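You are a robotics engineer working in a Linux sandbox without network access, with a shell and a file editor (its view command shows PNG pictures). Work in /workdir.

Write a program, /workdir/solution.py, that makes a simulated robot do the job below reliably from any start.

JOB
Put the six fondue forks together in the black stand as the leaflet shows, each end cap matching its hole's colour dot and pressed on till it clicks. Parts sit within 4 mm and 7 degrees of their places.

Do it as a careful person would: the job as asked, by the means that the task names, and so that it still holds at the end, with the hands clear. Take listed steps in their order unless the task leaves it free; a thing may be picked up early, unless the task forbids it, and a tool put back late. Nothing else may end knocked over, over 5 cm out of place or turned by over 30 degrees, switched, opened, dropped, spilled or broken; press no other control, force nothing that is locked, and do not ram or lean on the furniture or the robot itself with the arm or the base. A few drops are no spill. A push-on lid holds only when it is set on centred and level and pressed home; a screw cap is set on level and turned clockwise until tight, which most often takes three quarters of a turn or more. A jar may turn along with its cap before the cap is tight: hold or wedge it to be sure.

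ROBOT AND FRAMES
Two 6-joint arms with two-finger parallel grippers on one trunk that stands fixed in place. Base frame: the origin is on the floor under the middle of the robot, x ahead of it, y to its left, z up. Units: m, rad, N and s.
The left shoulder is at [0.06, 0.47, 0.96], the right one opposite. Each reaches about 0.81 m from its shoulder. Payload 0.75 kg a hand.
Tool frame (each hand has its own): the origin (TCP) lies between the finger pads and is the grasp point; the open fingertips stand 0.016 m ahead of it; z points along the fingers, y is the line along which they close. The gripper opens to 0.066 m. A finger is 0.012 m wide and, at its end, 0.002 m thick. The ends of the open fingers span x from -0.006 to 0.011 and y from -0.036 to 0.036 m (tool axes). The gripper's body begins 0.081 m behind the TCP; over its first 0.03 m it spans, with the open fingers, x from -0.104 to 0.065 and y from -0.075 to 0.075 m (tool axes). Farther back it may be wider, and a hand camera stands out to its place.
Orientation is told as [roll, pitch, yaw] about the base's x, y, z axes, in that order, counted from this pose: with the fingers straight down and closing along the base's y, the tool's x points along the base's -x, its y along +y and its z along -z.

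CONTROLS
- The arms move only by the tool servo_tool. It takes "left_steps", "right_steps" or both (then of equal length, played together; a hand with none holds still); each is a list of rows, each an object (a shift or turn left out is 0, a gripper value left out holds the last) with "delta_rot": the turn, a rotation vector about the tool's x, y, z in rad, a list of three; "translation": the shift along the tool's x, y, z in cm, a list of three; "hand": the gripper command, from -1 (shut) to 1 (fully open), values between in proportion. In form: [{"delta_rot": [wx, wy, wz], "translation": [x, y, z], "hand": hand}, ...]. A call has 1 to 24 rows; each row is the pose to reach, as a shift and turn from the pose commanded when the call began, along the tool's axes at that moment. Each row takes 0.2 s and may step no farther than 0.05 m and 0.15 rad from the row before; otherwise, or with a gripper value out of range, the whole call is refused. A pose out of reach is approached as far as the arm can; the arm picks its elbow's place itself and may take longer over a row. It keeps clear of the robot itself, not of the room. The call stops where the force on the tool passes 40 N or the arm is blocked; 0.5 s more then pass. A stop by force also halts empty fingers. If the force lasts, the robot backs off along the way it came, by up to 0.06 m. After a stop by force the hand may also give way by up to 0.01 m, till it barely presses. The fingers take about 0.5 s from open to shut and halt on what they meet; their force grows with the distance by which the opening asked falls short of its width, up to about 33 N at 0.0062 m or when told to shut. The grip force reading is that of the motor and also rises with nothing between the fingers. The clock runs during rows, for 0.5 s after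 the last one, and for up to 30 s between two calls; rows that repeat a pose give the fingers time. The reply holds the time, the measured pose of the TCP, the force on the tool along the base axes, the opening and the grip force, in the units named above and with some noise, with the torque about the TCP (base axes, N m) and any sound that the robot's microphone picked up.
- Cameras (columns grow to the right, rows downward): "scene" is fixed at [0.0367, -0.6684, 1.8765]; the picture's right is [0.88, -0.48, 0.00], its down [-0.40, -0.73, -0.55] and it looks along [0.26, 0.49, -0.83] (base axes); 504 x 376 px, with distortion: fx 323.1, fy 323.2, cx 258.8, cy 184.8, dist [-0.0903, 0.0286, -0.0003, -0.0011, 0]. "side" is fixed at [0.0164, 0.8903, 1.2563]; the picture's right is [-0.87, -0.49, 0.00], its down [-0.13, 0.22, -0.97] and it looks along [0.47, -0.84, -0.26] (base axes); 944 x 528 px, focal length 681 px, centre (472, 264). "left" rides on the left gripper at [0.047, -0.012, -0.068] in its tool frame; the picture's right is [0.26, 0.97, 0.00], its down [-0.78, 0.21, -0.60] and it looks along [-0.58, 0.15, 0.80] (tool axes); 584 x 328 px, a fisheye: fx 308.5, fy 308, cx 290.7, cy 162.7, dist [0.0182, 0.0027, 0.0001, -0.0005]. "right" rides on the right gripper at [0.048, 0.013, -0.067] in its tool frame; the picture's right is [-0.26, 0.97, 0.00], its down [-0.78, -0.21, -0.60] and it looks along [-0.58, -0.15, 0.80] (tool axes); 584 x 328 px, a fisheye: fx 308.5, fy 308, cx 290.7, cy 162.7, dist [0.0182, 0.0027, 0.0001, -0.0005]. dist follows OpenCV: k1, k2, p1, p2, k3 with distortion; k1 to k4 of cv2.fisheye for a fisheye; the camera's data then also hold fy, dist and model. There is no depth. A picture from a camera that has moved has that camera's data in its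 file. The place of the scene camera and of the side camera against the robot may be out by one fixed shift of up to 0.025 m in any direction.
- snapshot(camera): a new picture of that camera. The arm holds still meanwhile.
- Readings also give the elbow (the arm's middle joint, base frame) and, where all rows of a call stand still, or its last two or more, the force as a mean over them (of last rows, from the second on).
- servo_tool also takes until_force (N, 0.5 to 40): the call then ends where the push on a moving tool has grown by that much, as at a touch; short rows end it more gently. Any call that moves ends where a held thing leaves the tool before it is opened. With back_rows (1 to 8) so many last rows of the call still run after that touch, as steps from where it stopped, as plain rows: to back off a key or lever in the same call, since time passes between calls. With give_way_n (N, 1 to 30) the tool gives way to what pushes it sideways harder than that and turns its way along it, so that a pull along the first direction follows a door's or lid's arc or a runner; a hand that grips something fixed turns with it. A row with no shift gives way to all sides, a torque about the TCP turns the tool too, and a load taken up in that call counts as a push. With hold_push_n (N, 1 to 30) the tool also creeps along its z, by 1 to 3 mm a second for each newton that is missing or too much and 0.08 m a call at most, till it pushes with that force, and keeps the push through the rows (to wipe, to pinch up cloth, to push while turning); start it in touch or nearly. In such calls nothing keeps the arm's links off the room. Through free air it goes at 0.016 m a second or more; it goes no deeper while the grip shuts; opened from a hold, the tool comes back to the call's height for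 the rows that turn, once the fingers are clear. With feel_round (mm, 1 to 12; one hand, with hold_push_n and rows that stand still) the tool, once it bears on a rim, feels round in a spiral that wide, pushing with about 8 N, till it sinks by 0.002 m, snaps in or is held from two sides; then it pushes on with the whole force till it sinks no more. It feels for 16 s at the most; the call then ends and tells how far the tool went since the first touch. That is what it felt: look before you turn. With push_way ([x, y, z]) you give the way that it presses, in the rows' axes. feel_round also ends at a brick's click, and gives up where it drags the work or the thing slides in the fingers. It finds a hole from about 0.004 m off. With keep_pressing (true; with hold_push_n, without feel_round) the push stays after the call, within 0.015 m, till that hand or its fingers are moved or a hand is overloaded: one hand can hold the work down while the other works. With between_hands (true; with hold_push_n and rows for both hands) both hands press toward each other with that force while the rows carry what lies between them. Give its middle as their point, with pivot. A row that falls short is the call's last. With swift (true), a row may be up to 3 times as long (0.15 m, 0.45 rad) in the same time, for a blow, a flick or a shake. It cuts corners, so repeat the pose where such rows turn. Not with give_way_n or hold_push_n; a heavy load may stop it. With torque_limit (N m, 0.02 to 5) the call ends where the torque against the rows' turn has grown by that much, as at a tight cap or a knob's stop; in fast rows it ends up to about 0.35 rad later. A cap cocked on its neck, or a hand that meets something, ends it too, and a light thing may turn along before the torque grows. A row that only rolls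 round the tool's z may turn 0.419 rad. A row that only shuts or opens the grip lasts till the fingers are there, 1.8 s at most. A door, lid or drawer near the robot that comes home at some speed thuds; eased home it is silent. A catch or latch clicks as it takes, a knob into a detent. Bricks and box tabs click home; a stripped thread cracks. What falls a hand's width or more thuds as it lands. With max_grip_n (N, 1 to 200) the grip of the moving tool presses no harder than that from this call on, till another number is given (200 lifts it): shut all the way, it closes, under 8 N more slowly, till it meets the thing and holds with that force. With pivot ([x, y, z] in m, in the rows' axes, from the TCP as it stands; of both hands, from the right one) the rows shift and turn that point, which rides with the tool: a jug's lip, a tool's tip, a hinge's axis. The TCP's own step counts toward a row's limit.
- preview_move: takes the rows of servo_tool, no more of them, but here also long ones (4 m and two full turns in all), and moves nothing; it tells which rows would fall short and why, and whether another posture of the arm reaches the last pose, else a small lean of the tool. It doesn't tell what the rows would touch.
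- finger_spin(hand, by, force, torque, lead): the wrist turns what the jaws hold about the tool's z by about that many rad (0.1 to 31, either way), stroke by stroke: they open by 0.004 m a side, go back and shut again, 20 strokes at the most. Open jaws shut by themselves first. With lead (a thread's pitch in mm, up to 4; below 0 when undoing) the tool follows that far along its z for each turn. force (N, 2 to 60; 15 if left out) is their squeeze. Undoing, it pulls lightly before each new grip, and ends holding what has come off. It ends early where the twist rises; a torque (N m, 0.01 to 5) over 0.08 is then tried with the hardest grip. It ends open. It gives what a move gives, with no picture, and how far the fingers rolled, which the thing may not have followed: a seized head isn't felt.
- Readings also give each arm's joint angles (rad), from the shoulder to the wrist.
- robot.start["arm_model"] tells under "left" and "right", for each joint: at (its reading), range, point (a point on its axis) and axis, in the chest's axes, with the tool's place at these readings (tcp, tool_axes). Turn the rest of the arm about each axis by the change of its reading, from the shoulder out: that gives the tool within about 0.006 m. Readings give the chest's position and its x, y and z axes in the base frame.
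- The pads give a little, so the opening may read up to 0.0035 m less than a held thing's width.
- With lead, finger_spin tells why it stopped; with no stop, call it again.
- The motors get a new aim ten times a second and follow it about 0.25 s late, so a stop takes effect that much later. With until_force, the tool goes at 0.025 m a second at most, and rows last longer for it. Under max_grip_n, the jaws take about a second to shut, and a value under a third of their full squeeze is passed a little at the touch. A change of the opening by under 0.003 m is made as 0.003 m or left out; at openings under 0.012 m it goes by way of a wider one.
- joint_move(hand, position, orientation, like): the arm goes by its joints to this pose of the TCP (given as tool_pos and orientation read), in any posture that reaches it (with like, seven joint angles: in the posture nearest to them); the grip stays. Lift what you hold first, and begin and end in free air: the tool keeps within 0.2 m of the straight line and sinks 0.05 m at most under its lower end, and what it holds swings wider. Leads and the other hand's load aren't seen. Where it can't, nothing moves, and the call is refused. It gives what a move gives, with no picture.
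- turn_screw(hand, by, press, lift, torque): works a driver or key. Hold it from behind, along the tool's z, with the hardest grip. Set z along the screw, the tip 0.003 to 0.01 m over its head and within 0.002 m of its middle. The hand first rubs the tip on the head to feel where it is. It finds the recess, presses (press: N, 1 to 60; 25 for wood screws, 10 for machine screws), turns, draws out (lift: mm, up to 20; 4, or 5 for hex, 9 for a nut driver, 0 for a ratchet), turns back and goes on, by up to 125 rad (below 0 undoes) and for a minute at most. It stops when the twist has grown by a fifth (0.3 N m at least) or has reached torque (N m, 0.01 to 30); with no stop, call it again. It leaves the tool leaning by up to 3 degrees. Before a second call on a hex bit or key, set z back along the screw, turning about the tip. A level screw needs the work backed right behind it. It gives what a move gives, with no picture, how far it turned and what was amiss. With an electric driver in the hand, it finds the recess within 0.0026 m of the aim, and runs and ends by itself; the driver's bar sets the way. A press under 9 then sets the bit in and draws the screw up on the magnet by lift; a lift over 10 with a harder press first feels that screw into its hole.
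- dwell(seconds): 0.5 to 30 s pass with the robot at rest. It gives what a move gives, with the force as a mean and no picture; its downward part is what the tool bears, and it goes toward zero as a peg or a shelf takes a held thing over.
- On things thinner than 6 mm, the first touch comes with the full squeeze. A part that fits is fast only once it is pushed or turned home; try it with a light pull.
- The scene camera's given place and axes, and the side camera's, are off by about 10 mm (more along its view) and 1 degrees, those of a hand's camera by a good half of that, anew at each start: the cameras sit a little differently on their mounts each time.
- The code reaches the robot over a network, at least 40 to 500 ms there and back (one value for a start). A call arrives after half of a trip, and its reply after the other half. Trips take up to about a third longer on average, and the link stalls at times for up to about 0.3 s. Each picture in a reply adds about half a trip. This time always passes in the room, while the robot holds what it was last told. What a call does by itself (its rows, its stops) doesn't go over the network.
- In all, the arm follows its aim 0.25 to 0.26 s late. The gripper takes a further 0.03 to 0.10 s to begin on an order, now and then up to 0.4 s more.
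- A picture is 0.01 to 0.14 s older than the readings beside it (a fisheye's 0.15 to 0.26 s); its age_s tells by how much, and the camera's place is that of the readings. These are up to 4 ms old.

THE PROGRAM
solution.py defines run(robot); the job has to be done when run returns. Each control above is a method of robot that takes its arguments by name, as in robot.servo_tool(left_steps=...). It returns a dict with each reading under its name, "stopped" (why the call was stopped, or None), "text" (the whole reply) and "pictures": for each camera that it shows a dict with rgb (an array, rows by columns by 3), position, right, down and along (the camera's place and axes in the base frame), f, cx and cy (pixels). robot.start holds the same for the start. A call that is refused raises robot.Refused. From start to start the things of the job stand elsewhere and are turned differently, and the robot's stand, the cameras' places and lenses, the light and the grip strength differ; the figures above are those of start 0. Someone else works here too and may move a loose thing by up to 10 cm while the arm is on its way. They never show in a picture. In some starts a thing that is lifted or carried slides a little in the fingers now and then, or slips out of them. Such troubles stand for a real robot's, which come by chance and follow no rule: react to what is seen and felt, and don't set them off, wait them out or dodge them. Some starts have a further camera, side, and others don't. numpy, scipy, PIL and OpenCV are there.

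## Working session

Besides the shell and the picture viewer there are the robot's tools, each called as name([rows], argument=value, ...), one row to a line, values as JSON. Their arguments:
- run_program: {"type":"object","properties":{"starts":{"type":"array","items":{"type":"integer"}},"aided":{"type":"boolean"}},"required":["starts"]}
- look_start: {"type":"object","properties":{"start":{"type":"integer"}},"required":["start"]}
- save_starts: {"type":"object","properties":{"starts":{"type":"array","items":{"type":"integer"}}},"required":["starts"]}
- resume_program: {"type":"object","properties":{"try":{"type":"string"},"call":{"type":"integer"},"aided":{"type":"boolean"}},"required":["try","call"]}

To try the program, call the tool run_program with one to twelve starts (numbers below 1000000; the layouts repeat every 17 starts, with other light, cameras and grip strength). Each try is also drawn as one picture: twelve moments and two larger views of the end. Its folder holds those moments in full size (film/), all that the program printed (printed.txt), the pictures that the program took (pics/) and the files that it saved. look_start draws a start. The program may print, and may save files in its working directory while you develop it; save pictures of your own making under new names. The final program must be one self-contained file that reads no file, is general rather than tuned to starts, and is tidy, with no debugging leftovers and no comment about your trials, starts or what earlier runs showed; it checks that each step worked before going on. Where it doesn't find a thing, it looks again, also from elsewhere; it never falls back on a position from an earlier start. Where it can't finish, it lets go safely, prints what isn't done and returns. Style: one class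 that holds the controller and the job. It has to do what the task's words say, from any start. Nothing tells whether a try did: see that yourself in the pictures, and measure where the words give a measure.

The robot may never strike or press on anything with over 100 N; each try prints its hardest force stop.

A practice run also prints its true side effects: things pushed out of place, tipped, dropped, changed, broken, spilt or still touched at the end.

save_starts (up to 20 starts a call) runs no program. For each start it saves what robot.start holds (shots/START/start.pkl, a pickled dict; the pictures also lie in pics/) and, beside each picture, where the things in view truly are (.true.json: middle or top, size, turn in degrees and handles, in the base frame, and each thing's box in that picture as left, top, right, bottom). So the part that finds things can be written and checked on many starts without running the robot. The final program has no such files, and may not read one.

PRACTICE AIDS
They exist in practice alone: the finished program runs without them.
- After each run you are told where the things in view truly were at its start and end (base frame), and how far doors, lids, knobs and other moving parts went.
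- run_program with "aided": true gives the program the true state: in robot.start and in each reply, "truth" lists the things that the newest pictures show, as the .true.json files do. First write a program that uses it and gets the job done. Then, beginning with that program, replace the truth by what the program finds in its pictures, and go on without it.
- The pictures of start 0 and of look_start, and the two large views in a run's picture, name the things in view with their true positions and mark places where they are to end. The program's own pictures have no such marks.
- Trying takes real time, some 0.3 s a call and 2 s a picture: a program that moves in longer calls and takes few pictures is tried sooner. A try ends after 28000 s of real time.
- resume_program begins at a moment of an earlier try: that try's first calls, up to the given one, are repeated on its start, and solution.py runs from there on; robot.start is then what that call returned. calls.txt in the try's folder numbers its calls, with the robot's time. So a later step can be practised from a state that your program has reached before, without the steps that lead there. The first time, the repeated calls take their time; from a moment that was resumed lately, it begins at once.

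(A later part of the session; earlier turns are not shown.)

```bash
cd /workdir && cat src/a_geometry.py src/d_motion.py
```

```text
"""Puts six fondue forks together in their stand: stems, then handles, then end caps.

Things are found by fitting their outlines to the edges in the hand cameras' pictures.
The arms are calibrated on the stand. While one hand holds a part over its place, the
other hand's camera measures what is left of the offset.
"""
from itertools import product
from types import SimpleNamespace as Record

import cv2
import numpy as np
from numpy.linalg import inv, norm
from scipy.optimize import least_squares
from scipy.spatial import ConvexHull
from scipy.spatial.transform import Rotation

MM = 0.001
DEG = np.pi / 180
X, Y, Z = np.eye(3)
ZERO = np.zeros(3)


# ---------------------------------------------------------------- poses

def frame(at=ZERO, turn=ZERO):
    """Poses (4 x 4) from positions and rotation vectors."""
    at, turn = np.broadcast_arrays(np.asarray(at, float), np.asarray(turn, float))
    pose = np.tile(np.eye(4), at.shape[:-1] + (1, 1))
    matrices = Rotation.from_rotvec(turn.reshape(-1, 3).copy()).as_matrix()
    pose[..., :3, :3] = matrices.reshape(at.shape + (3,))
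    pose[..., :3, 3] = at
    return pose


def turned(axis, angle):
    return frame(turn=np.multiply.outer(angle, axis))


def twist(pose):
    """Position and rotation vector of one pose."""
    return np.r_[pose[:3, 3], Rotation.from_matrix(pose[:3, :3]).as_rotvec()]


def place(pose):
    return pose[..., :3, 3]


def carry(pose, points):
    """Points given in a pose's axes, told in the axes in which the pose is given."""
    if np.ndim(points) == 1:
        return pose[..., :3, :3] @ points + place(pose)
    return points @ np.swapaxes(pose[..., :3, :3], -1, -2) + place(pose)[..., None, :]


def unit(vectors):
    return vectors / (norm(vectors, axis=-1, keepdims=True) + 1e-12)


def swing(start, end):
    """The shortest rotation vector from one direction to another."""
    axis = np.cross(start, end)
    return unit(axis + 1e-9 * X) * np.arctan2(norm(axis), start @ end)


def about(point, turn=ZERO, shift=ZERO):
    """The motion that turns about a point and then shifts."""
    return frame(point + shift, turn) @ frame(-point)


# ---------------------------------------------------------------- arms

HANDS = ("left", "right")
OTHER = {"left": "right", "right": "left"}
SHOULDER = {"left": (0.06, 0.47, 0.96), "right": (0.06, -0.47, 0.96)}
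READING_SIGN = {"left": np.array([-1, 1, 1, -1, 1, -1]), "right": np.ones(6)}
READING_SLOT = [0, 1, 3, 4, 5, 6]
UPPER_ARM, ELBOW_CRANK, FOREARM, HAND = 0.30585, 0.1958, 0.3, 0.1997
CHAIN = ((Z, ZERO), (Y, ZERO),
         (Y, UPPER_ARM * (np.sin(ELBOW_CRANK) * X + np.cos(ELBOW_CRANK) * Z)),
         (Z, FOREARM * Z), (Y, ZERO), (Z, HAND * Z))
JOINT_LOW = np.array([-2.9, -1.7, ELBOW_CRANK + 0.36, -2.9, 0.16, -2.9])
JOINT_HIGH = np.array([2.9, 1.17, 2.9, 2.9, 2.1, 2.9])
JOINT_FRICTION = np.array([5.5, 10, 9, 3, 2.5, 6]) * 1e-3
JOINT_SAG = np.array([0, 30, 33, 90, 45, 0]) * 1e-3
SHOULDER_SAG = 20e-3
JOINT_STIFFNESS = np.array([85, 235, 260, 62, 92, 20])
FINGERS_DOWN = turned(Y, np.pi)
FULL_OPENING = 0.066


def links(hand, joints):
    """The pose after each joint; the last one is the tool's."""
    pose, poses = frame(SHOULDER[hand]), []
    for index, (axis, ahead) in enumerate(CHAIN):
        pose = pose @ frame(ahead, joints[..., index, None] * axis)
        poses.append(pose)
    return poses


def tool_pose(hand, joints):
    return links(hand, joints)[-1]


def joints_for(hand, pose):
    """Joint angles for tool poses; out of reach, the elbow comes out straight."""
    x, y, z = np.moveaxis(carry(pose, -HAND * Z) - SHOULDER[hand], -1, 0)
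    cosine = (x * x + y * y + z * z - UPPER_ARM ** 2 - FOREARM ** 2) / (2 * UPPER_ARM * FOREARM)
    bend = np.arccos(np.clip(cosine, -1, 1))
    pitch = np.arctan2(np.hypot(x, y), z) - np.arctan2(FOREARM * np.sin(bend),
                                                       UPPER_ARM + FOREARM * np.cos(bend))
    yaw = np.arctan2(y, x)
    wrist = turned(Y, -pitch - bend) @ turned(Z, -yaw) @ pose
    return np.stack([yaw, pitch - ELBOW_CRANK, bend + ELBOW_CRANK,
                     np.arctan2(wrist[..., 1, 2], wrist[..., 0, 2]),
                     np.arccos(np.clip(wrist[..., 2, 2], -1, 1)),
                     np.arctan2(wrist[..., 2, 1], -wrist[..., 2, 0])], -1)


def levers(hand, joints, point):
    """How a point that rides with the tool moves with each joint (6 x 3)."""
    return np.array([np.cross(pose[:3, :3] @ axis, point - place(pose))
                     for pose, (axis, _) in zip(links(hand, joints), CHAIN)])


def sag(hand, joints):
    """How far each joint must be aimed past its place to bear the arm's weight."""
    poses = links(hand, joints)
    lift = JOINT_SAG * levers(hand, joints, carry(poses[-1], -HAND / 2 * Z))[:, 2]
    lift[1] += SHOULDER_SAG * levers(hand, joints, place(poses[2]))[1, 2]
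    return lift


# ---------------------------------------------------------------- the job

class ForkJob:
    """Controls both arms and assembles the forks. A step that fails raises RuntimeError."""

    def __init__(self, robot):
        self.robot = robot
        self.reading = robot.start
        self.rng = np.random.default_rng(0)
        self.serial = 0
        self.arms = {hand: self.new_arm(hand) for hand in HANDS}
        self.unexplored = self.new_thing("unexplored", UNEXPLORED, frame())
        self.things = [self.new_thing("kitchen", KITCHEN, frame()), self.unexplored]
        self.stand = self.board = self.rack = self.dots = None
        self.move = self.lost_at = None
        self.clicked = False
        self.forks = [[] for _ in STAND_HOLES]

    def new_name(self, kind):
        self.serial += 1
        return f"{kind} {self.serial}"

    def new_thing(self, kind, form, pose):
        return Record(name=self.new_name(kind), kind=kind, shape=form, pose=pose)

    def add(self, kind, form, pose):
        self.things.append(self.new_thing(kind, form, pose))
        return self.things[-1]

    def new_arm(self, hand):
        """offset: true less read joint angles; aim: the commanded joint angles;
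        lead: how far the aim must be ahead to move each joint backward and forward."""
        picture = self.robot.start["pictures"][hand]
        axes = Rotation.from_matrix(np.c_[picture["right"], picture["down"], picture["along"]])
        pose = self.read_pose(hand)
        return Record(name=hand, offset=np.zeros(6), aim=joints_for(hand, pose), synced=False,
                      lead=np.outer((-1, 1), JOINT_FRICTION), held=None, in_hand=None, lens=None,
                      mount=inv(pose) @ frame(picture["position"], axes.as_rotvec()))

    # ------------------------------------------------------------ readings

    def read_pose(self, hand):
        turn = Rotation.from_euler("xyz", self.reading[hand + "_orientation"])
        return frame(self.reading[hand + "_tool_pos"], turn.as_rotvec()) @ FINGERS_DOWN

    def joints(self, hand):
        return joints_for(hand, self.read_pose(hand)) + self.arms[hand].offset

    def tool(self, hand):
        return tool_pose(hand, self.joints(hand))

    def opening(self, hand):
        return self.reading[hand + "_gripper_width"]

    def take_reply(self, reply):
        self.reading = reply
        self.clicked |= any(sound in str(reply.get("heard")) for sound in ("snap", "click"))
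        for hand, arm in self.arms.items():
            if arm.held:
                arm.held.pose = self.tool(hand) @ arm.in_hand
        if reply["stopped"]:
            for hand, arm in self.arms.items():
                arm.synced = False
            raise RuntimeError(f"a move was stopped: {reply['stopped']}")

    # ------------------------------------------------------------ commands

    def aim_for(self, hand, joints, way):
        """The command that brings the soft joints to these angles, each moving in its way."""
        arm = self.arms[hand]
        lead = arm.lead.mean(0) + way * (arm.lead[1] - arm.lead[0]) / 2
        return joints - arm.offset + sag(hand, joints) + lead

    def jump(self, hand, aim):
        """A short absolute move; it is finer than rows and makes the commanded pose known."""
        arm, pose = self.arms[hand], tool_pose(hand, aim)
        turn = Rotation.from_matrix((pose @ FINGERS_DOWN)[:3, :3])
        like = np.insert(aim * READING_SIGN[hand], 2, 0)
        try:
            reply = self.robot.joint_move(hand=hand, position=place(pose).tolist(), like=like.tolist(),
                                          orientation=turn.as_euler("xyz").tolist())
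        except self.robot.Refused:
            return self.steer(hand, [aim], 0.01)
        arm.aim, arm.synced = aim, True
        self.take_reply(reply)

    def steer(self, hand, aims, pace, rest=0):
        """Rows through the aims, at most a pace (m) apart."""
        arm, path = self.arms[hand], []
        for start, end in zip([arm.aim] + list(aims), aims):
            poses = tool_pose(hand, np.linspace(start, end, 9))
            steps = np.array([twist(step) for step in inv(poses[:-1]) @ poses[1:]])
            longest = max(norm(steps[:, :3], axis=1).max(), 0.33 * norm(steps[:, 3:], axis=1).max())
            path += list(np.linspace(start, end, int(8 * longest / pace) + 2)[1:])
        path += path[-1:] * rest
        for first in range(0, len(path), 24):
            some = np.array(path[first:first + 24])
            steps = map(twist, inv(tool_pose(hand, arm.aim)) @ tool_pose(hand, some))
            rows = [{"translation": (100 * step[:3]).tolist(), "delta_rot": step[3:].tolist()}
                    for step in steps]
            self.reading = self.robot.servo_tool(**{hand + "_steps": rows})
            arm.aim = joints_for(hand, self.read_pose(hand)) if self.reading["stopped"] else some[-1]
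            self.take_reply(self.reading)

    def follow(self, hand, path, pace, rest=0):
        """Moves along true joint angles, with friction and sag allowed for."""
        if not self.arms[hand].synced:
            self.jump(hand, self.aim_for(hand, self.joints(hand), 0))
        aims = []
        for start, end in zip([self.joints(hand)] + list(path), path):
            way = np.tanh((end - start) / (0.02 * abs(end - start).max() + 1e-4))
            aims += [self.aim_for(hand, start + share * (end - start), way) for share in (0.25, 1)]
        self.steer(hand, aims, pace, rest)

    def glide(self, hand, goal, pace):
        """Moves the tool along a straight line."""
        start = self.tool(hand)
        step = twist(inv(start) @ goal)
        shares = np.linspace(0, 1, int(norm(step[:3]) / 0.02) + 2)[1:, None]
        path = joints_for(hand, start @ frame(shares * step[:3], shares * step[3:]))
        self.follow(hand, path, pace, rest=1)

    def settle(self, hand, goal, point, tolerance):
        """Trims the joints till a point of the tool is within tolerance of its place at the goal.
        Height counts less than sideways offset."""
        arm, weight = self.arms[hand], np.array([1, 1, 0.4, 0.04, 0.04, 0.01])
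        for _ in range(7):
            joints = self.joints(hand)
            tool = tool_pose(hand, joints)
            miss = weight * np.r_[carry(goal, point) - carry(tool, point), twist(goal @ inv(tool))[3:]]
            if norm(miss) < tolerance:
                break
            axes = [pose[:3, :3] @ axis for pose, (axis, _) in zip(links(hand, joints), CHAIN)]
            rates = np.c_[levers(hand, joints, carry(tool, point)), axes] * weight
            step = np.linalg.solve(rates @ rates.T + 0.015 ** 2 * np.eye(6), rates @ miss)
            way = np.sign(step) * (abs(step) * norm(rates, axis=1) > tolerance / 3)
            self.jump(hand, self.aim_for(hand, joints + step * abs(way), way))
            short = np.clip(joints + step - self.joints(hand), -0.006, 0.006)
            arm.lead += 0.6 * short * np.array([way < 0, way > 0])

    def set_opening(self, hand, width):
        rows = [{"hand": 2 * width / FULL_OPENING - 1}] * 4
        self.take_reply(self.robot.servo_tool(**{hand + "_steps": rows}))

    # ------------------------------------------------------------ room to move

    def hand_things(self, hand, tool):
        """Both fingers and the gripper's body for a pose of the tool."""
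        half = self.opening(hand) / 2
        fingers = [tool @ frame(side * half * Y) @ np.diag([1, side, 1, 1]) for side in (1, -1)]
        return [self.new_thing("finger", FINGER, pose) for pose in fingers] + [
            self.new_thing("gripper", GRIPPER, tool)]

    def balls(self, hand, joints, opening, loaded=True):
        """Centres and radii of the balls that cover an arm and what it holds."""
        arm, poses = self.arms[hand], links(hand, joints)
        finger = FINGER_BALLS + np.r_[opening / 2 * Y, 0]
        balls = np.r_[finger, finger * (1, -1, 1, 1), GRIPPER_BALLS]
        if arm.held and loaded:
            load = [(0, 0, z, radius) for _, _, middle, radius, _, half, _ in arm.held.shape.prisms
                    for z in np.arange(middle - half, middle + half, 8 * MM) + min(half, 4 * MM)]
            load = np.array(load)
            balls = np.r_[balls, np.c_[carry(arm.in_hand, load[:, :3]), load[:, 3]]]
        centres = [carry(poses[-1], balls[:, :3]), carry(poses[2], FOREARM_BALLS[:, :3])]
        return np.concatenate(centres, -2), np.r_[balls[:, 3], FOREARM_BALLS[:, 3]]

    def room(self, hand, joints, opening, ignore=(), other_at=(), loaded=True):
        """For rows of joint angles: the least distance of the arm from everything else,
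        the other arm included at the given joint angles."""
        centres, radii = self.balls(hand, joints, opening, loaded)
        least = np.full(len(joints), 0.1)
        for thing in self.things:
            if thing not in ignore and thing is not self.arms[hand].held:
                least = np.minimum(least, (distance_to(thing, centres) - radii).min(1))
        for other_joints in other_at:
            others = self.balls(OTHER[hand], other_joints, self.opening(OTHER[hand]))
            for centre, radius in list(zip(*others))[::2]:
                gap = norm(centres - centre, axis=2) - radii - radius
                least = np.minimum(least, gap.min(1) - 0.015)
        return least

    def joint_margin(self, hand, joints):
        """How far (rad) the joints keep from their limits and from a stretched arm or wrist."""
        read = joints - self.arms[hand].offset
        return np.minimum(read - JOINT_LOW, JOINT_HIGH - read).min(-1)

    def route(self, hand, goal, attempts=150):
        """Joint angles to pass on a clear way to the goal, or None."""
        start, arm = self.joints(hand), self.arms[hand]

        def room(joints):
            return self.room(hand, joints, self.opening(hand), other_at=[self.joints(OTHER[hand])])

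        def clear(a, b):
            path = np.linspace(a, b, int(abs(b - a).max() / 0.025) + 3)
            along = np.minimum(*(norm(place(tool_pose(hand, path)) - place(tool_pose(hand, end)), axis=1)
                                 * 0.25 + slack for end, slack in zip((start, goal), slacks)))
            wanted = np.minimum(along, 0.02)
            return (room(path[::5]) > wanted[::5]).all() and (room(path) > wanted).all()

        def aside(joints, spread):
            shift = spread * (self.rng.normal(size=3) * (0.05, 0.06, 0.06) + (-0.04, 0, 0.08))
            moved = joints_for(hand, frame(shift) @ tool_pose(hand, joints))
            moved[3:] = joints[3:] + spread * self.rng.normal(size=3) * 0.1
            return np.clip(moved, JOINT_LOW + arm.offset + 0.05, JOINT_HIGH + arm.offset)

        slacks = room(np.array([start, goal])) - 2 * MM
        if clear(start, goal):
            return [goal]
        from_start, to_goal = [start], [goal]
        for attempt in range(attempts):
            for end, found, others in ((start, from_start, to_goal), (goal, to_goal, from_start)):
                via = aside(end, min(0.5 + attempt / 20, 1.6))
                if clear(end, via):
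                    found.append(via)
                    for partner in others[:1] + others[1:][-2:]:
                        if clear(via, partner):
                            pair = (via, partner) if end is start else (partner, via)
                            return [stop for stop in pair if stop is not start and stop is not goal] + [goal]
        return None

    def travel(self, hand, goal, path=None):
        """Moves through free air to true joint angles."""
        path = path or self.route(hand, goal)
        if path is None:
            raise RuntimeError(f"the {hand} arm finds no clear way")
        self.follow(hand, path, 0.025 if self.arms[hand].held else 0.04)
        if norm(place(self.tool(hand)) - place(tool_pose(hand, goal))) > 10 * MM:
            self.jump(hand, self.aim_for(hand, goal, 0))

    def park(self, hand):
        goal = joints_for(hand, frame((0.27, SHOULDER[hand][1], 1.27), 145 * DEG * Y))
        if abs(self.joints(hand) - goal).max() > 0.1:
            self.travel(hand, goal)
```

```bash
cd /workdir && cat src/b_shapes.py src/c_vision.py
```

```text
# ---------------------------------------------------------------- shapes (sizes in mm)
# An outline row holds a point, the line's direction there, the normals of the two faces
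# that meet in it and, for the flank of a rod round the z axis, the signed radius.

def line(start, end, face_a=ZERO, face_b=ZERO, radius=0, step=6):
    start, end = np.array(start, float), np.array(end, float)
    count = max(2, round(norm(end - start) / step))
    points = start + np.outer((np.arange(count) + 0.5) / count, end - start)
    rest = np.r_[unit(end - start), face_a, face_b, radius * MM]
    return Record(outline=np.c_[points * MM, np.tile(rest, (count, 1))])


def ring(centre, radius, axis=Z, rim=False, count=12):
    angle = np.arange(count) * 2 * np.pi / count
    radial = np.outer(np.cos(angle), X) + np.outer(np.sin(angle), np.cross(axis, X))
    face = np.tile(axis, (count, 1))
    return Record(outline=np.c_[(np.array(centre) + radius * radial) * MM, np.cross(axis, radial),
                                face, radial if rim else face, np.zeros(count)])


def hull(points):
    """A convex body that hides what is behind it."""
    points = np.array(points, float) * MM
    return Record(hulls=[np.unique(ConvexHull(points).equations.round(6), axis=0)])


def prism(centre, size, rounding=0):
    """A box, with its upright edges rounded, that the arms keep clear of."""
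    return Record(prisms=[np.r_[centre, np.array(size) / 2, rounding] * MM])


def shape(*pieces):
    outlines = [piece.outline for piece in pieces if hasattr(piece, "outline")]
    return Record(outline=np.vstack([np.zeros((0, 13))] + outlines),
                  hulls=sum((getattr(piece, "hulls", []) for piece in pieces), []),
                  prisms=sum((getattr(piece, "prisms", []) for piece in pieces), []))


def corners(centre, size):
    return np.array(list(product((-0.5, 0.5), repeat=3))) * size + centre


def box(centre, size, step=8):
    half, edges = np.array(size) / 2, []
    for (along, a, b), i, j in product(((X, Y, Z), (Y, Z, X), (Z, X, Y)), (-1, 1), (-1, 1)):
        middle = centre + half * (i * a + j * b)
        edges.append(line(middle - half * along, middle + half * along, i * a, j * b, step=step))
    return shape(*edges, hull(corners(centre, size)), prism(centre, size))


def rod(low, high, radius, step=4):
    octagon = ring(ZERO, radius, count=8).outline[:, :3] / MM
    return shape(*(line(low * Z, high * Z, radius=side * radius, step=step) for side in (-1, 1)),
                 hull(np.r_[octagon + low * Z, octagon + high * Z]),
                 prism((low + high) / 2 * Z, (2 * radius, 2 * radius, high - low), radius))


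COUNTER_TOP = 0.9
ROW = (np.arange(6) - 2.5) * 42
STAND_HOLES = np.array([(x, 0, 140) for x in ROW])
STAND_DOTS = STAND_HOLES - 14.7 * Y
STAND_FRONT_DOTS = STAND_HOLES - 22.8 * Y - 8.2 * Z
RACK_HOLES = np.array([(x, y, 130.3) for x in (-40, 0, 40) for y in (-21, 21)])
BOARD_SPOTS = np.array([(x, 22.5, 12) for x in ROW])

STAND = shape(box((0, 0, 7), (279.6, 68.2, 14)), box((0, 0, 132.3), (276, 45.5, 15.4)),
              *(box((x, 0, 69.3), (10.8, 28, 110.6)) for x in (-131.7, 131.7)),
              *(ring(hole, 5.2, count=8) for hole in STAND_HOLES),
              *(ring(dot, 7) for dot in STAND_DOTS),
              *(ring(dot, 7, -Y) for dot in STAND_FRONT_DOTS))
RACK = shape(box((0, 0, 3.5), (131.6, 83.5, 7)), box((0, 0, 122.2), (131.6, 83.5, 16.2)),
             *(box((x, 0, 60.5), (10.5, 83.5, 107)) for x in (-60.55, 60.55)))
BOARD = box((0, 0, 6), (259.6, 84.2, 12))
LEAFLET_LEAN = -30 * DEG
LEAFLET_CORNERS = [(0, 0, 0), (0, 0, 308), (-424, 0, 308), (-424, 0, 0)]
LEAFLET = shape(*(line(LEAFLET_CORNERS[i - 1], LEAFLET_CORNERS[i], step=12) for i in range(4)),
                hull(corners((-212, 2, 154), (424, 3, 308))), prism((-212, 30, 154), (430, 66, 314)))
STEM = shape(rod(11.3, 103, 2.1), rod(0, 11.3, 7.45, 3), rod(-18, 0, 3.5), rod(-95, -18, 1.5),
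             ring(11.3 * Z, 7.45, Z, True), ring(ZERO, 7.45, -Z, True),
             line(103 * Z - X, 103 * Z + X), prism(-106 * Z, (7, 7, 22), 3.5))
HANDLE = shape(rod(0, 82, 7.3), ring(82 * Z, 7.3, Z, True, 16), ring(ZERO, 7.3, -Z, True, 16))
CAP = shape(rod(0, 13.3, 7.3, 2.2), ring(16 * Z, 5.6, Z, True, 16), ring(ZERO, 7.3, -Z, True, 16),
            ring(ZERO, 3.6, -Z, count=8), prism(14.5 * Z, (14, 14, 3), 7))


# One finger, in the tool's axes, with y counted outward from the pad.
FINGER = shape(
    line((9, -0.1, 14.7), (-1.5, -0.2, 14.7), step=1.5),
    *(line(start, end, step=3) for start, end in (
        ((9, -0.1, 14.7), (10.15, 1.13, 4.7)), ((10.15, 1.13, 4.7), (17.63, 5.48, -35.3)),
        ((-1.5, -0.2, 14.7), (-5.14, 0.82, 4.8)), ((-5.14, 0.82, 4.8), (-19.94, 4.86, -37.3)),
        ((8.2, 1.9, 14.7), (17.21, 21.39, -30.3)), ((1.91, 1.82, -3.2), (9.79, 5.81, -43.3)),
        ((1.91, 1.82, -3.2), (-10.62, 5.28, -37.3)))),
    hull([(x, y, 15.2) for x in (-2, 9.5) for y in (-0.3, 2.4)]
         + [(x, y, -43) for x in (-23, 19.7) for y in (5.6, 27.5)]),
    hull([(x, y, z) for x, z in ((-23, -41), (19, -37), (29, -45), (32, -57), (24, -78), (-23, -78))
          for y in (6, 33)]))
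GRIPPER = shape(hull(corners((0, 0, -93), (44, 150, 26))), hull(corners((0, 0, -170), (64, 64, 130))),
                hull(corners((-65, 0, -110), (80, 44, 44))))
# Balls (x, y, z, radius) that stand in for the hand when room is checked.
FINGER_BALLS = MM * np.array(
    [(x, 1 + 0.27 * back, 15 - back, 1.2 + 0.16 * back) for back in (1, 6, 12, 20, 30, 42)
     for x in np.linspace(-0.7 - 0.24 * back, 8.2 + 0.06 * back, 3)]
    + [(x, 20, z, 19) for x in (-6, 17) for z in (-50, -68)])
GRIPPER_BALLS = MM * np.array(
    [(0, y, -93, 26) for y in (-54, -20, 20, 54)] + [(47, y, -84, 20) for y in (-10, 10)]
    + [(-80, 0, -108, 32), (-45, 0, -118, 22), (0, 0, -130, 42), (0, 0, -165, 45), (0, 0, -200, 48)])
FOREARM_BALLS = MM * np.array([(0, 0, z, 48) for z in range(0, 300, 50)])

# The counter with the cooking things at its back, and the room over it while unexplored.
KITCHEN = shape(prism((500, 0, 450), (2000, 3000, 900)), prism((830, 0, 950), (400, 3000, 140)),
                prism((650, -950, 950), (600, 800, 200)))
UNEXPLORED = shape(prism((860, 0, 1050), (1000, 1800, 360)), prism((800, 0, 950), (1050, 1800, 200)))
CAP_LEVEL = shape(prism((760, 0, 900), (1000, 1800, 58)))


# How each kind of part is handled. seat: where it ends, along the stem from the stand's top;
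# end, middle: its leading end and its middle along its own axis; depth: how far it goes on
# or in; bite: from how far on it counts as entered; play: how far off centre it may start;
# grips: where along its axis it may be held, the last one with the very fingertips;
# width: its thickness there; lift: how far it is first raised; turns: directions tried for it lying.
PARTS = {
    "stem": Record(shape=STEM, seat=0, end=-117 * MM, middle=-7 * MM, depth=117 * MM, bite=5 * MM,
                   play=1 * MM, grips=np.array([50, 70, 88, 40]) * MM, width=4.2 * MM,
                   lift=130 * MM, turns=72),
    "handle": Record(shape=HANDLE, seat=11.3 * MM, end=0, middle=41 * MM, depth=91.7 * MM, bite=5 * MM,
                     play=0.6 * MM, grips=np.array([45, 60, 72, 50]) * MM, width=15 * MM,
                     lift=35 * MM, turns=36),
    "cap": Record(shape=CAP, seat=94.3 * MM, end=0, middle=8 * MM, depth=8.7 * MM, bite=3 * MM,
                  play=0.6 * MM, grips=np.array([9, 11.5, 8]) * MM, width=15 * MM,
                  lift=35 * MM, turns=12),
}
PAD = np.array([3.5, 0, 8.5]) * MM
FINGERTIP = np.array([9, 0, 14.7]) * MM
TIP_GRIP = 4 * MM
FINGER_PLAY = 15 * MM
STAND_OFF = 45 * MM
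HOVER = 15 * MM
TILTS = np.arange(0, 76, 7.5) * DEG


def grasps(kind):
    """Tool poses in a part's axes, by place along its axis and tilt, and by turn about the axis."""
    heights = frame(np.outer(PARTS[kind].grips, Z))[:, None, None]
    poses = heights @ turned(Z, np.arange(0, 360, 6) * DEG) @ turned(Y, np.pi / 2 + TILTS)[:, None] @ frame(-PAD)
    poses[-1] = poses[-1] @ frame(-TIP_GRIP * Z)
    return poses.reshape(-1, *poses.shape[2:])


def stances(kind):
    """How a part may rest over a point of a level top: upright first, then lying."""
    yaws = np.arange(PARTS[kind].turns) * 2 * np.pi / PARTS[kind].turns
    lying = frame(7.3 * MM * Z, np.outer(yaws, Z)) @ turned(Y, np.pi / 2) @ frame(-PARTS[kind].middle * Z)
    return lying if kind == "stem" else np.r_[[frame()], lying]


def middle_of(part):
    return carry(part.pose, PARTS[part.kind].middle * Z)


def is_lying(part):
    return abs(part.pose[2, 2]) < 0.7


def distance_to(thing, points, within=0.075):
    """Signed distance from points to a thing's prisms; 1 for points well away from it."""
    prisms, local = np.array(thing.shape.prisms), carry(inv(thing.pose), points)
    near = ((local > (prisms[:, :3] - prisms[:, 3:6]).min(0) - within)
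            & (local < (prisms[:, :3] + prisms[:, 3:6]).max(0) + within)).all(-1)
    (x, y, z), nearest, result = local[near].T, 1.0, np.ones(near.shape)
    for cx, cy, cz, hx, hy, hz, rounding in prisms if near.any() else ():
        a, b, c = abs(x - cx) - hx + rounding, abs(y - cy) - hy + rounding, abs(z - cz) - hz
        for other, less in ((b, rounding), (c, 0)):
            outside = np.sqrt(np.maximum(a, 0) ** 2 + np.maximum(other, 0) ** 2)
            a = outside + np.minimum(np.maximum(a, other), 0) - less
        nearest = np.minimum(nearest, a)
    result[near] = nearest
    return result


# ---------------------------------------------------------------- pictures

def read_view(name, picture):
    """A fisheye picture with its lens and its edges."""
    tone = cv2.GaussianBlur(np.sqrt(picture["rgb"].astype(np.float32) + 4) * 16, (0, 0), 0.6)
    return Record(name=name, rgb=picture["rgb"], fields={}, own_hand=[], other_hand=[],
                  focal=np.array([picture["f"], picture["fy"]]), bend=np.r_[1, picture["dist"]],
                  centre=np.array([picture["cx"], picture["cy"]]),
                  size=np.array(tone.shape[1::-1]), free=np.ones(tone.shape[:2], np.uint8),
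                  slopes=[cv2.Sobel(tone, cv2.CV_32F, *way) / 8 for way in ((1, 0), (0, 1))])


def project(view, points):
    local = (points - place(view.pose)) @ view.pose[:3, :3]
    aside = np.hypot(local[..., 0], local[..., 1]) + 1e-12
    angle = np.arctan2(aside, local[..., 2])
    radius = angle * np.polyval(view.bend[::-1], np.minimum(angle, 1.5) ** 2)
    return view.centre + view.focal * local[..., :2] * (radius / aside)[..., None]


def sample(image, pixels):
    """Picture values at a two-dimensional array of pixel places; zero outside."""
    return cv2.remap(image, np.clip(pixels, -9, 9999).astype(np.float32), None, cv2.INTER_LINEAR)


def edge_field(view, blur):
    """Edge strength and doubled edge angle as one vector, so that clutter averages out."""
    if blur not in view.fields:
        gx, gy = view.slopes
        strength = np.sqrt((gx * gx + gy * gy).sum(2)) + 1e-3
        field = np.dstack([(gx * gx - gy * gy).sum(2), (2 * gx * gy).sum(2)])
        field *= (view.free / (strength * np.hypot(strength, 7)))[..., None]
        view.fields[blur] = cv2.GaussianBlur(field, (0, 0), blur) * max(1, blur ** 0.7)
    return view.fields[blur]


def edge_score(view, pixels, normals, blur):
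    """From -1 to 1: whether an edge with the given normal runs through each pixel."""
    field = sample(edge_field(view, blur), pixels)
    x, y = normals[..., 0], normals[..., 1]
    return field[..., 0] * (x * x - y * y) + field[..., 1] * (2 * x * y)


def hidden(blockers, eye, points):
    """Which points the blockers hide from the eye."""
    result = np.zeros(len(points), bool)
    points = points + 1.2 * MM * unit(eye - points)
    for blocker in blockers:
        back = inv(blocker.pose)
        start, end = carry(back, points), carry(back, eye)
        for planes in blocker.shape.hulls:
            depth = start @ planes[:, :3].T + planes[:, 3] + 0.1 * MM
            rate = (end - start) @ planes[:, :3].T + 1e-12
            enter = np.where(rate < 0, -depth / rate, 0).max(1)
            leave = np.where(rate > 0, -depth / rate, 1).min(1)
            result |= np.maximum(enter, 0) < np.minimum(leave, 1)
    return result


def outline_from(outline, pose, eye):
    """An outline's points and directions at one or many poses, and which face the eye."""
    point, tangent, face_a, face_b, radius = np.split(outline, (3, 6, 9, 12), 1)
    eye = carry(inv(pose), eye)[..., None, :]
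    x, y = eye[..., :1], eye[..., 1:2]
    reach = np.hypot(x, y) + 1e-9
    point = point + (radius * (x * Y - y * X) + radius ** 2 * (x * X + y * Y) / reach) / reach
    ray = unit(eye - point)
    facing = (np.maximum((ray * face_a).sum(-1), (ray * face_b).sum(-1)) > 0.08) | ~face_a.any(1)
    return carry(pose, point), tangent @ np.swapaxes(pose[..., :3, :3], -1, -2), facing


def pixel_normals(view, points, tangents):
    pixels = project(view, points)
    return pixels, unit(project(view, points + 1e-4 * tangents) - pixels)[..., ::-1] * (1, -1)


def trace(view, things, blockers, margin=-3):
    """The outline points of the things that a view should show."""
    outlines = [outline_from(thing.shape.outline, thing.pose, place(view.pose)) for thing in things]
    points, tangents, shown = (np.concatenate(column) for column in zip(*outlines))
    owners = np.repeat(np.arange(len(things)), [len(outline[0]) for outline in outlines])
    pixels, normals = pixel_normals(view, points, tangents)
    shown &= ((pixels > -margin) & (pixels < view.size - 1 + margin)).all(1)
    shown[shown] = ~hidden(blockers + view.other_hand, place(view.pose), points[shown])
    if margin < 0:
        shown[shown] = ~hidden(view.own_hand, ZERO, carry(inv(view.pose), points[shown]))
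    return Record(points=points[shown], pixels=pixels[shown], normals=normals[shown],
                  owners=owners[shown])


def nearest_edges(view, seen, window):
    """How far along its normal an edge lies from each traced point, and whether one does."""
    steps = np.arange(-window - 1, window + 1.01, 0.25)
    pixels = seen.pixels[:, None] + seen.normals[:, None] * steps[:, None]
    slope = norm(sum(sample(image, pixels) * seen.normals[:, axis, None, None]
                     for axis, image in enumerate(view.slopes)), axis=2)
    peaks = slope * (slope >= np.roll(slope, 1, 1)) * (slope > np.roll(slope, -1, 1))
    peaks *= abs(steps) <= window
    best = (np.minimum(peaks, 25) * np.exp(-0.5 * (steps / (0.6 * window)) ** 2)).argmax(1)
    weight = np.exp(-0.5 * ((steps - steps[best, None]) / 0.8) ** 2) * slope ** 3
    return (weight @ steps) / (weight.sum(1) + 1e-9), peaks[np.arange(len(best)), best] > 3.5


def freedom(members, origin, shift, turn):
    """Lets views or things move as one about a pose; shift (mm) and turn (degrees) are
    the expected sizes of that motion along and about the pose's axes."""
    sigma = np.r_[np.broadcast_to(shift, 3) * MM, np.broadcast_to(turn, 3) * DEG]
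    return Record(members=members, origin=origin.copy(), sigma=sigma, used=np.zeros(6))


def sliding(things, shift, turn=0):
    """The freedom of things that stand on a level top."""
    return freedom(things, frame(place(things[0].pose)), (shift, shift, 0), (0, 0, turn))


def pixel_shifts(view, things, seen, freedoms):
    """How the traced pixels move with each of the freedoms' motions (n x 2 x 6 freedoms)."""
    rates = np.stack([project(view, seen.points + 1e-5 * axis) - seen.pixels
                      for axis in (X, Y, Z)], -1) / 1e-5
    columns = []
    for free in freedoms:
        sign = np.array([thing in free.members for thing in things], float)[seen.owners]
        sign -= view in free.members
        if not sign.any():
            columns.append(np.zeros(rates.shape[:2] + (6,)))
            continue
        spin = np.cross((seen.points - place(free.origin))[:, None], rates)
        axes = free.origin[:3, :3]
        columns.append(np.dstack([rates @ axes, spin @ axes]) * free.sigma * sign[:, None, None])
    return np.dstack(columns)


def displace(freedoms, amounts):
    for free, amount in zip(freedoms, amounts.reshape(-1, 6)):
        motion = free.origin @ frame(*np.split(amount * free.sigma, 2)) @ inv(free.origin)
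        free.used = free.used + amount
        for member in free.members:
            member.pose = motion @ member.pose


def search(views, things, freedoms, blockers, rng, draws=1500):
    """Moves the freedoms to where the outlines meet most edges, from far off."""
    traces = [(view, trace(view, things, blockers, 30)) for view in views]
    traces = [(view, seen, pixel_shifts(view, things, seen, freedoms))
              for view, seen in traces if len(seen.points)]
    if not traces:
        return
    rates = np.vstack([np.einsum("ni,nik->nk", seen.normals, shifts) for _, seen, shifts in traces])
    stiffness = rates.T @ rates / len(rates)
    size = len(stiffness)
    pool = rng.normal(size=(draws, size)) * np.minimum(np.arange(draws), 1)[:, None]
    widest = np.clip(np.sqrt(np.trace(stiffness)) / 4, 1.5, 6)
    for blur in [blur for blur in (6, 6, 3, 3, 3, 1.5, 1.5, 1.5) if blur <= widest] + [0.7, 0.7]:
        score = -0.004 * (pool ** 2).sum(1)
        for view, seen, shifts in traces:
            pixels = seen.pixels + (pool @ shifts.reshape(-1, size).T).reshape(len(pool), -1, 2)
            score += edge_score(view, pixels, seen.normals, blur).sum(1) / len(rates)
        best = pool[np.argsort(-score)[:20]]
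        step = np.linalg.cholesky(inv(stiffness / (0.8 * blur) ** 2 + 4 * np.eye(size)))
        pool = np.vstack([best, np.repeat(best, 25, 0) + rng.normal(size=(500, size)) @ step.T])
    displace(freedoms, best[0])


def fit(views, things, freedoms, blockers, windows=(3, 2, 1.5)):
    """Moves the freedoms till the outlines lie on the nearest edges; gives the covariance."""
    total = np.concatenate([free.used for free in freedoms])
    information = np.eye(len(total))
    for window in windows:
        rates, misses = [np.zeros((0, len(total)))], [[]]
        for view in views:
            seen = trace(view, things, blockers)
            if len(seen.points):
                miss, found = nearest_edges(view, seen, window)
                shifts = pixel_shifts(view, things, seen, freedoms)
                rates.append(np.einsum("ni,nik->nk", seen.normals, shifts)[found])
                misses.append(miss[found])
        rates, misses, step = np.vstack(rates), np.concatenate(misses), 0 * total
        for scale in (window, window / 2, window / 3):
            weighted = rates.T / (1 + ((misses - rates @ step) / scale) ** 2)
            information = weighted @ rates + np.eye(len(total))
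            step = np.linalg.solve(information, weighted @ misses - total)
        displace(freedoms, step)
        total += step
    sigma = np.concatenate([free.sigma for free in freedoms])
    return inv(information) * np.outer(sigma, sigma)


def agreement(views, things, blockers, least=12):
    """Mean edge score along the things' outlines; low where too little of them shows."""
    traces = [(view, trace(view, things, blockers)) for view in views]
    total = sum(edge_score(view, seen.pixels[None], seen.normals, 0.7).sum()
                for view, seen in traces if len(seen.points))
    return total / max(least, sum(len(seen.points) for _, seen in traces))


def sweep(views, form, poses, blur):
    """How well the views show a shape at each of many poses."""
    outline = form.outline[::max(1, len(form.outline) // 45) | 1]
    scores = []
    for some in np.array_split(poses.reshape(-1, 4, 4), poses.size // 16000 + 1):
        total, count = np.zeros(len(some)), np.full(len(some), float(len(outline)))
        for view in views:
            probes = project(view, carry(some, outline[::len(outline) // 3, :3]))
            near = np.flatnonzero(sample(view.free, probes).any(1))
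            if len(near):
                points, tangents, facing = outline_from(outline, some[near], place(view.pose))
                pixels, normals = pixel_normals(view, points, tangents)
                total[near] += (edge_score(view, pixels, normals, blur) * facing).sum(1)
                count[near] += (sample(view.free, pixels) * facing).sum(1)
        scores.append(total / count)
    return np.concatenate(scores).reshape(poses.shape[:-2])


def tint(views, points, blockers):
    """The colour round some points as two contrasts and a brightness; None if no view shows them."""
    colours = []
    for view in views:
        pixels = project(view, points)[None]
        shown = (sample(view.free, pixels)[0] > 0) & ~hidden(blockers + view.other_hand, place(view.pose), points)
        if shown.mean() > 0.6:
            colours.append(np.median(sample(view.rgb, pixels)[0, shown], 0))
    if not colours:
        return None
    red, green, blue = np.median(colours, 0)
    level = max(red, green, blue) + 25
    return np.array([(red - green) / level, ((red + green) / 2 - blue) / level, 0.3 * np.log(level)])


def counter_grid(step, height=COUNTER_TOP):
    """Level points over the part of the counter that the arms reach."""
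    x, y = np.meshgrid(np.arange(0.24, 0.68, step), np.arange(-0.56, 0.56, step), indexing="ij")
    return np.dstack([x, y, np.full(x.shape, height)])


def peaks(score, count, width):
    """Indices of the highest local maxima of a score map."""
    score = score.astype(np.float32)
    tops = np.argwhere(score >= cv2.dilate(score, np.ones((width, width), np.uint8)))
    return [tuple(top) for top in tops[np.argsort(-score[tuple(tops.T)])[:count]]]


def lattice(score, step, spots, weights, count=1, scales=(1,)):
    """Poses on the counter, facing the robot, at which weighted spots (mm) gather most score."""
    pad = int(0.25 / step)
    padded, (rows, columns) = np.pad(score.astype(np.float32), pad), score.shape
    best, best_yaw = np.full(score.shape, -np.inf), np.zeros(score.shape)
    for yaw, scale in product(np.arange(-135, -44, 1.5) * DEG, scales):
        cells = np.rint(carry(turned(Z, yaw), spots * MM * scale / step)[:, :2]).astype(int) + pad
        total = sum(weight * padded[i:i + rows, j:j + columns] for (i, j), weight in zip(cells, weights))
        best_yaw[total > best] = yaw
        best = np.maximum(best, total)
    grid = counter_grid(step)
    return [frame(grid[top], best_yaw[top] * Z) for top in peaks(best, count, 11)]


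def dot_rows(view):
    """Likely poses of the stand: where a dark bar bears a row of light dots."""
    step = 3 * MM
    grid = counter_grid(step, COUNTER_TOP + STAND_DOTS[0, 2] * MM)
    light = cv2.GaussianBlur(view.rgb.max(2), (0, 0), 1.5) / np.float32(np.median(view.rgb.max(2)[view.free > 0]))
    dark = sample(np.clip(2.2 - 2.5 * light, 0, 1) * view.free, project(view, grid))
    gaps = np.r_[STAND_DOTS - 21 * X, STAND_DOTS[-1:] + 21 * X]
    spots = np.r_[STAND_DOTS, gaps, gaps + 18 * Y]
    return lattice(dark, step, spots, [-1] * 6 + [0.7] * 7 + [0.4] * 7, 5, np.arange(0.86, 1.17, 0.04))
```

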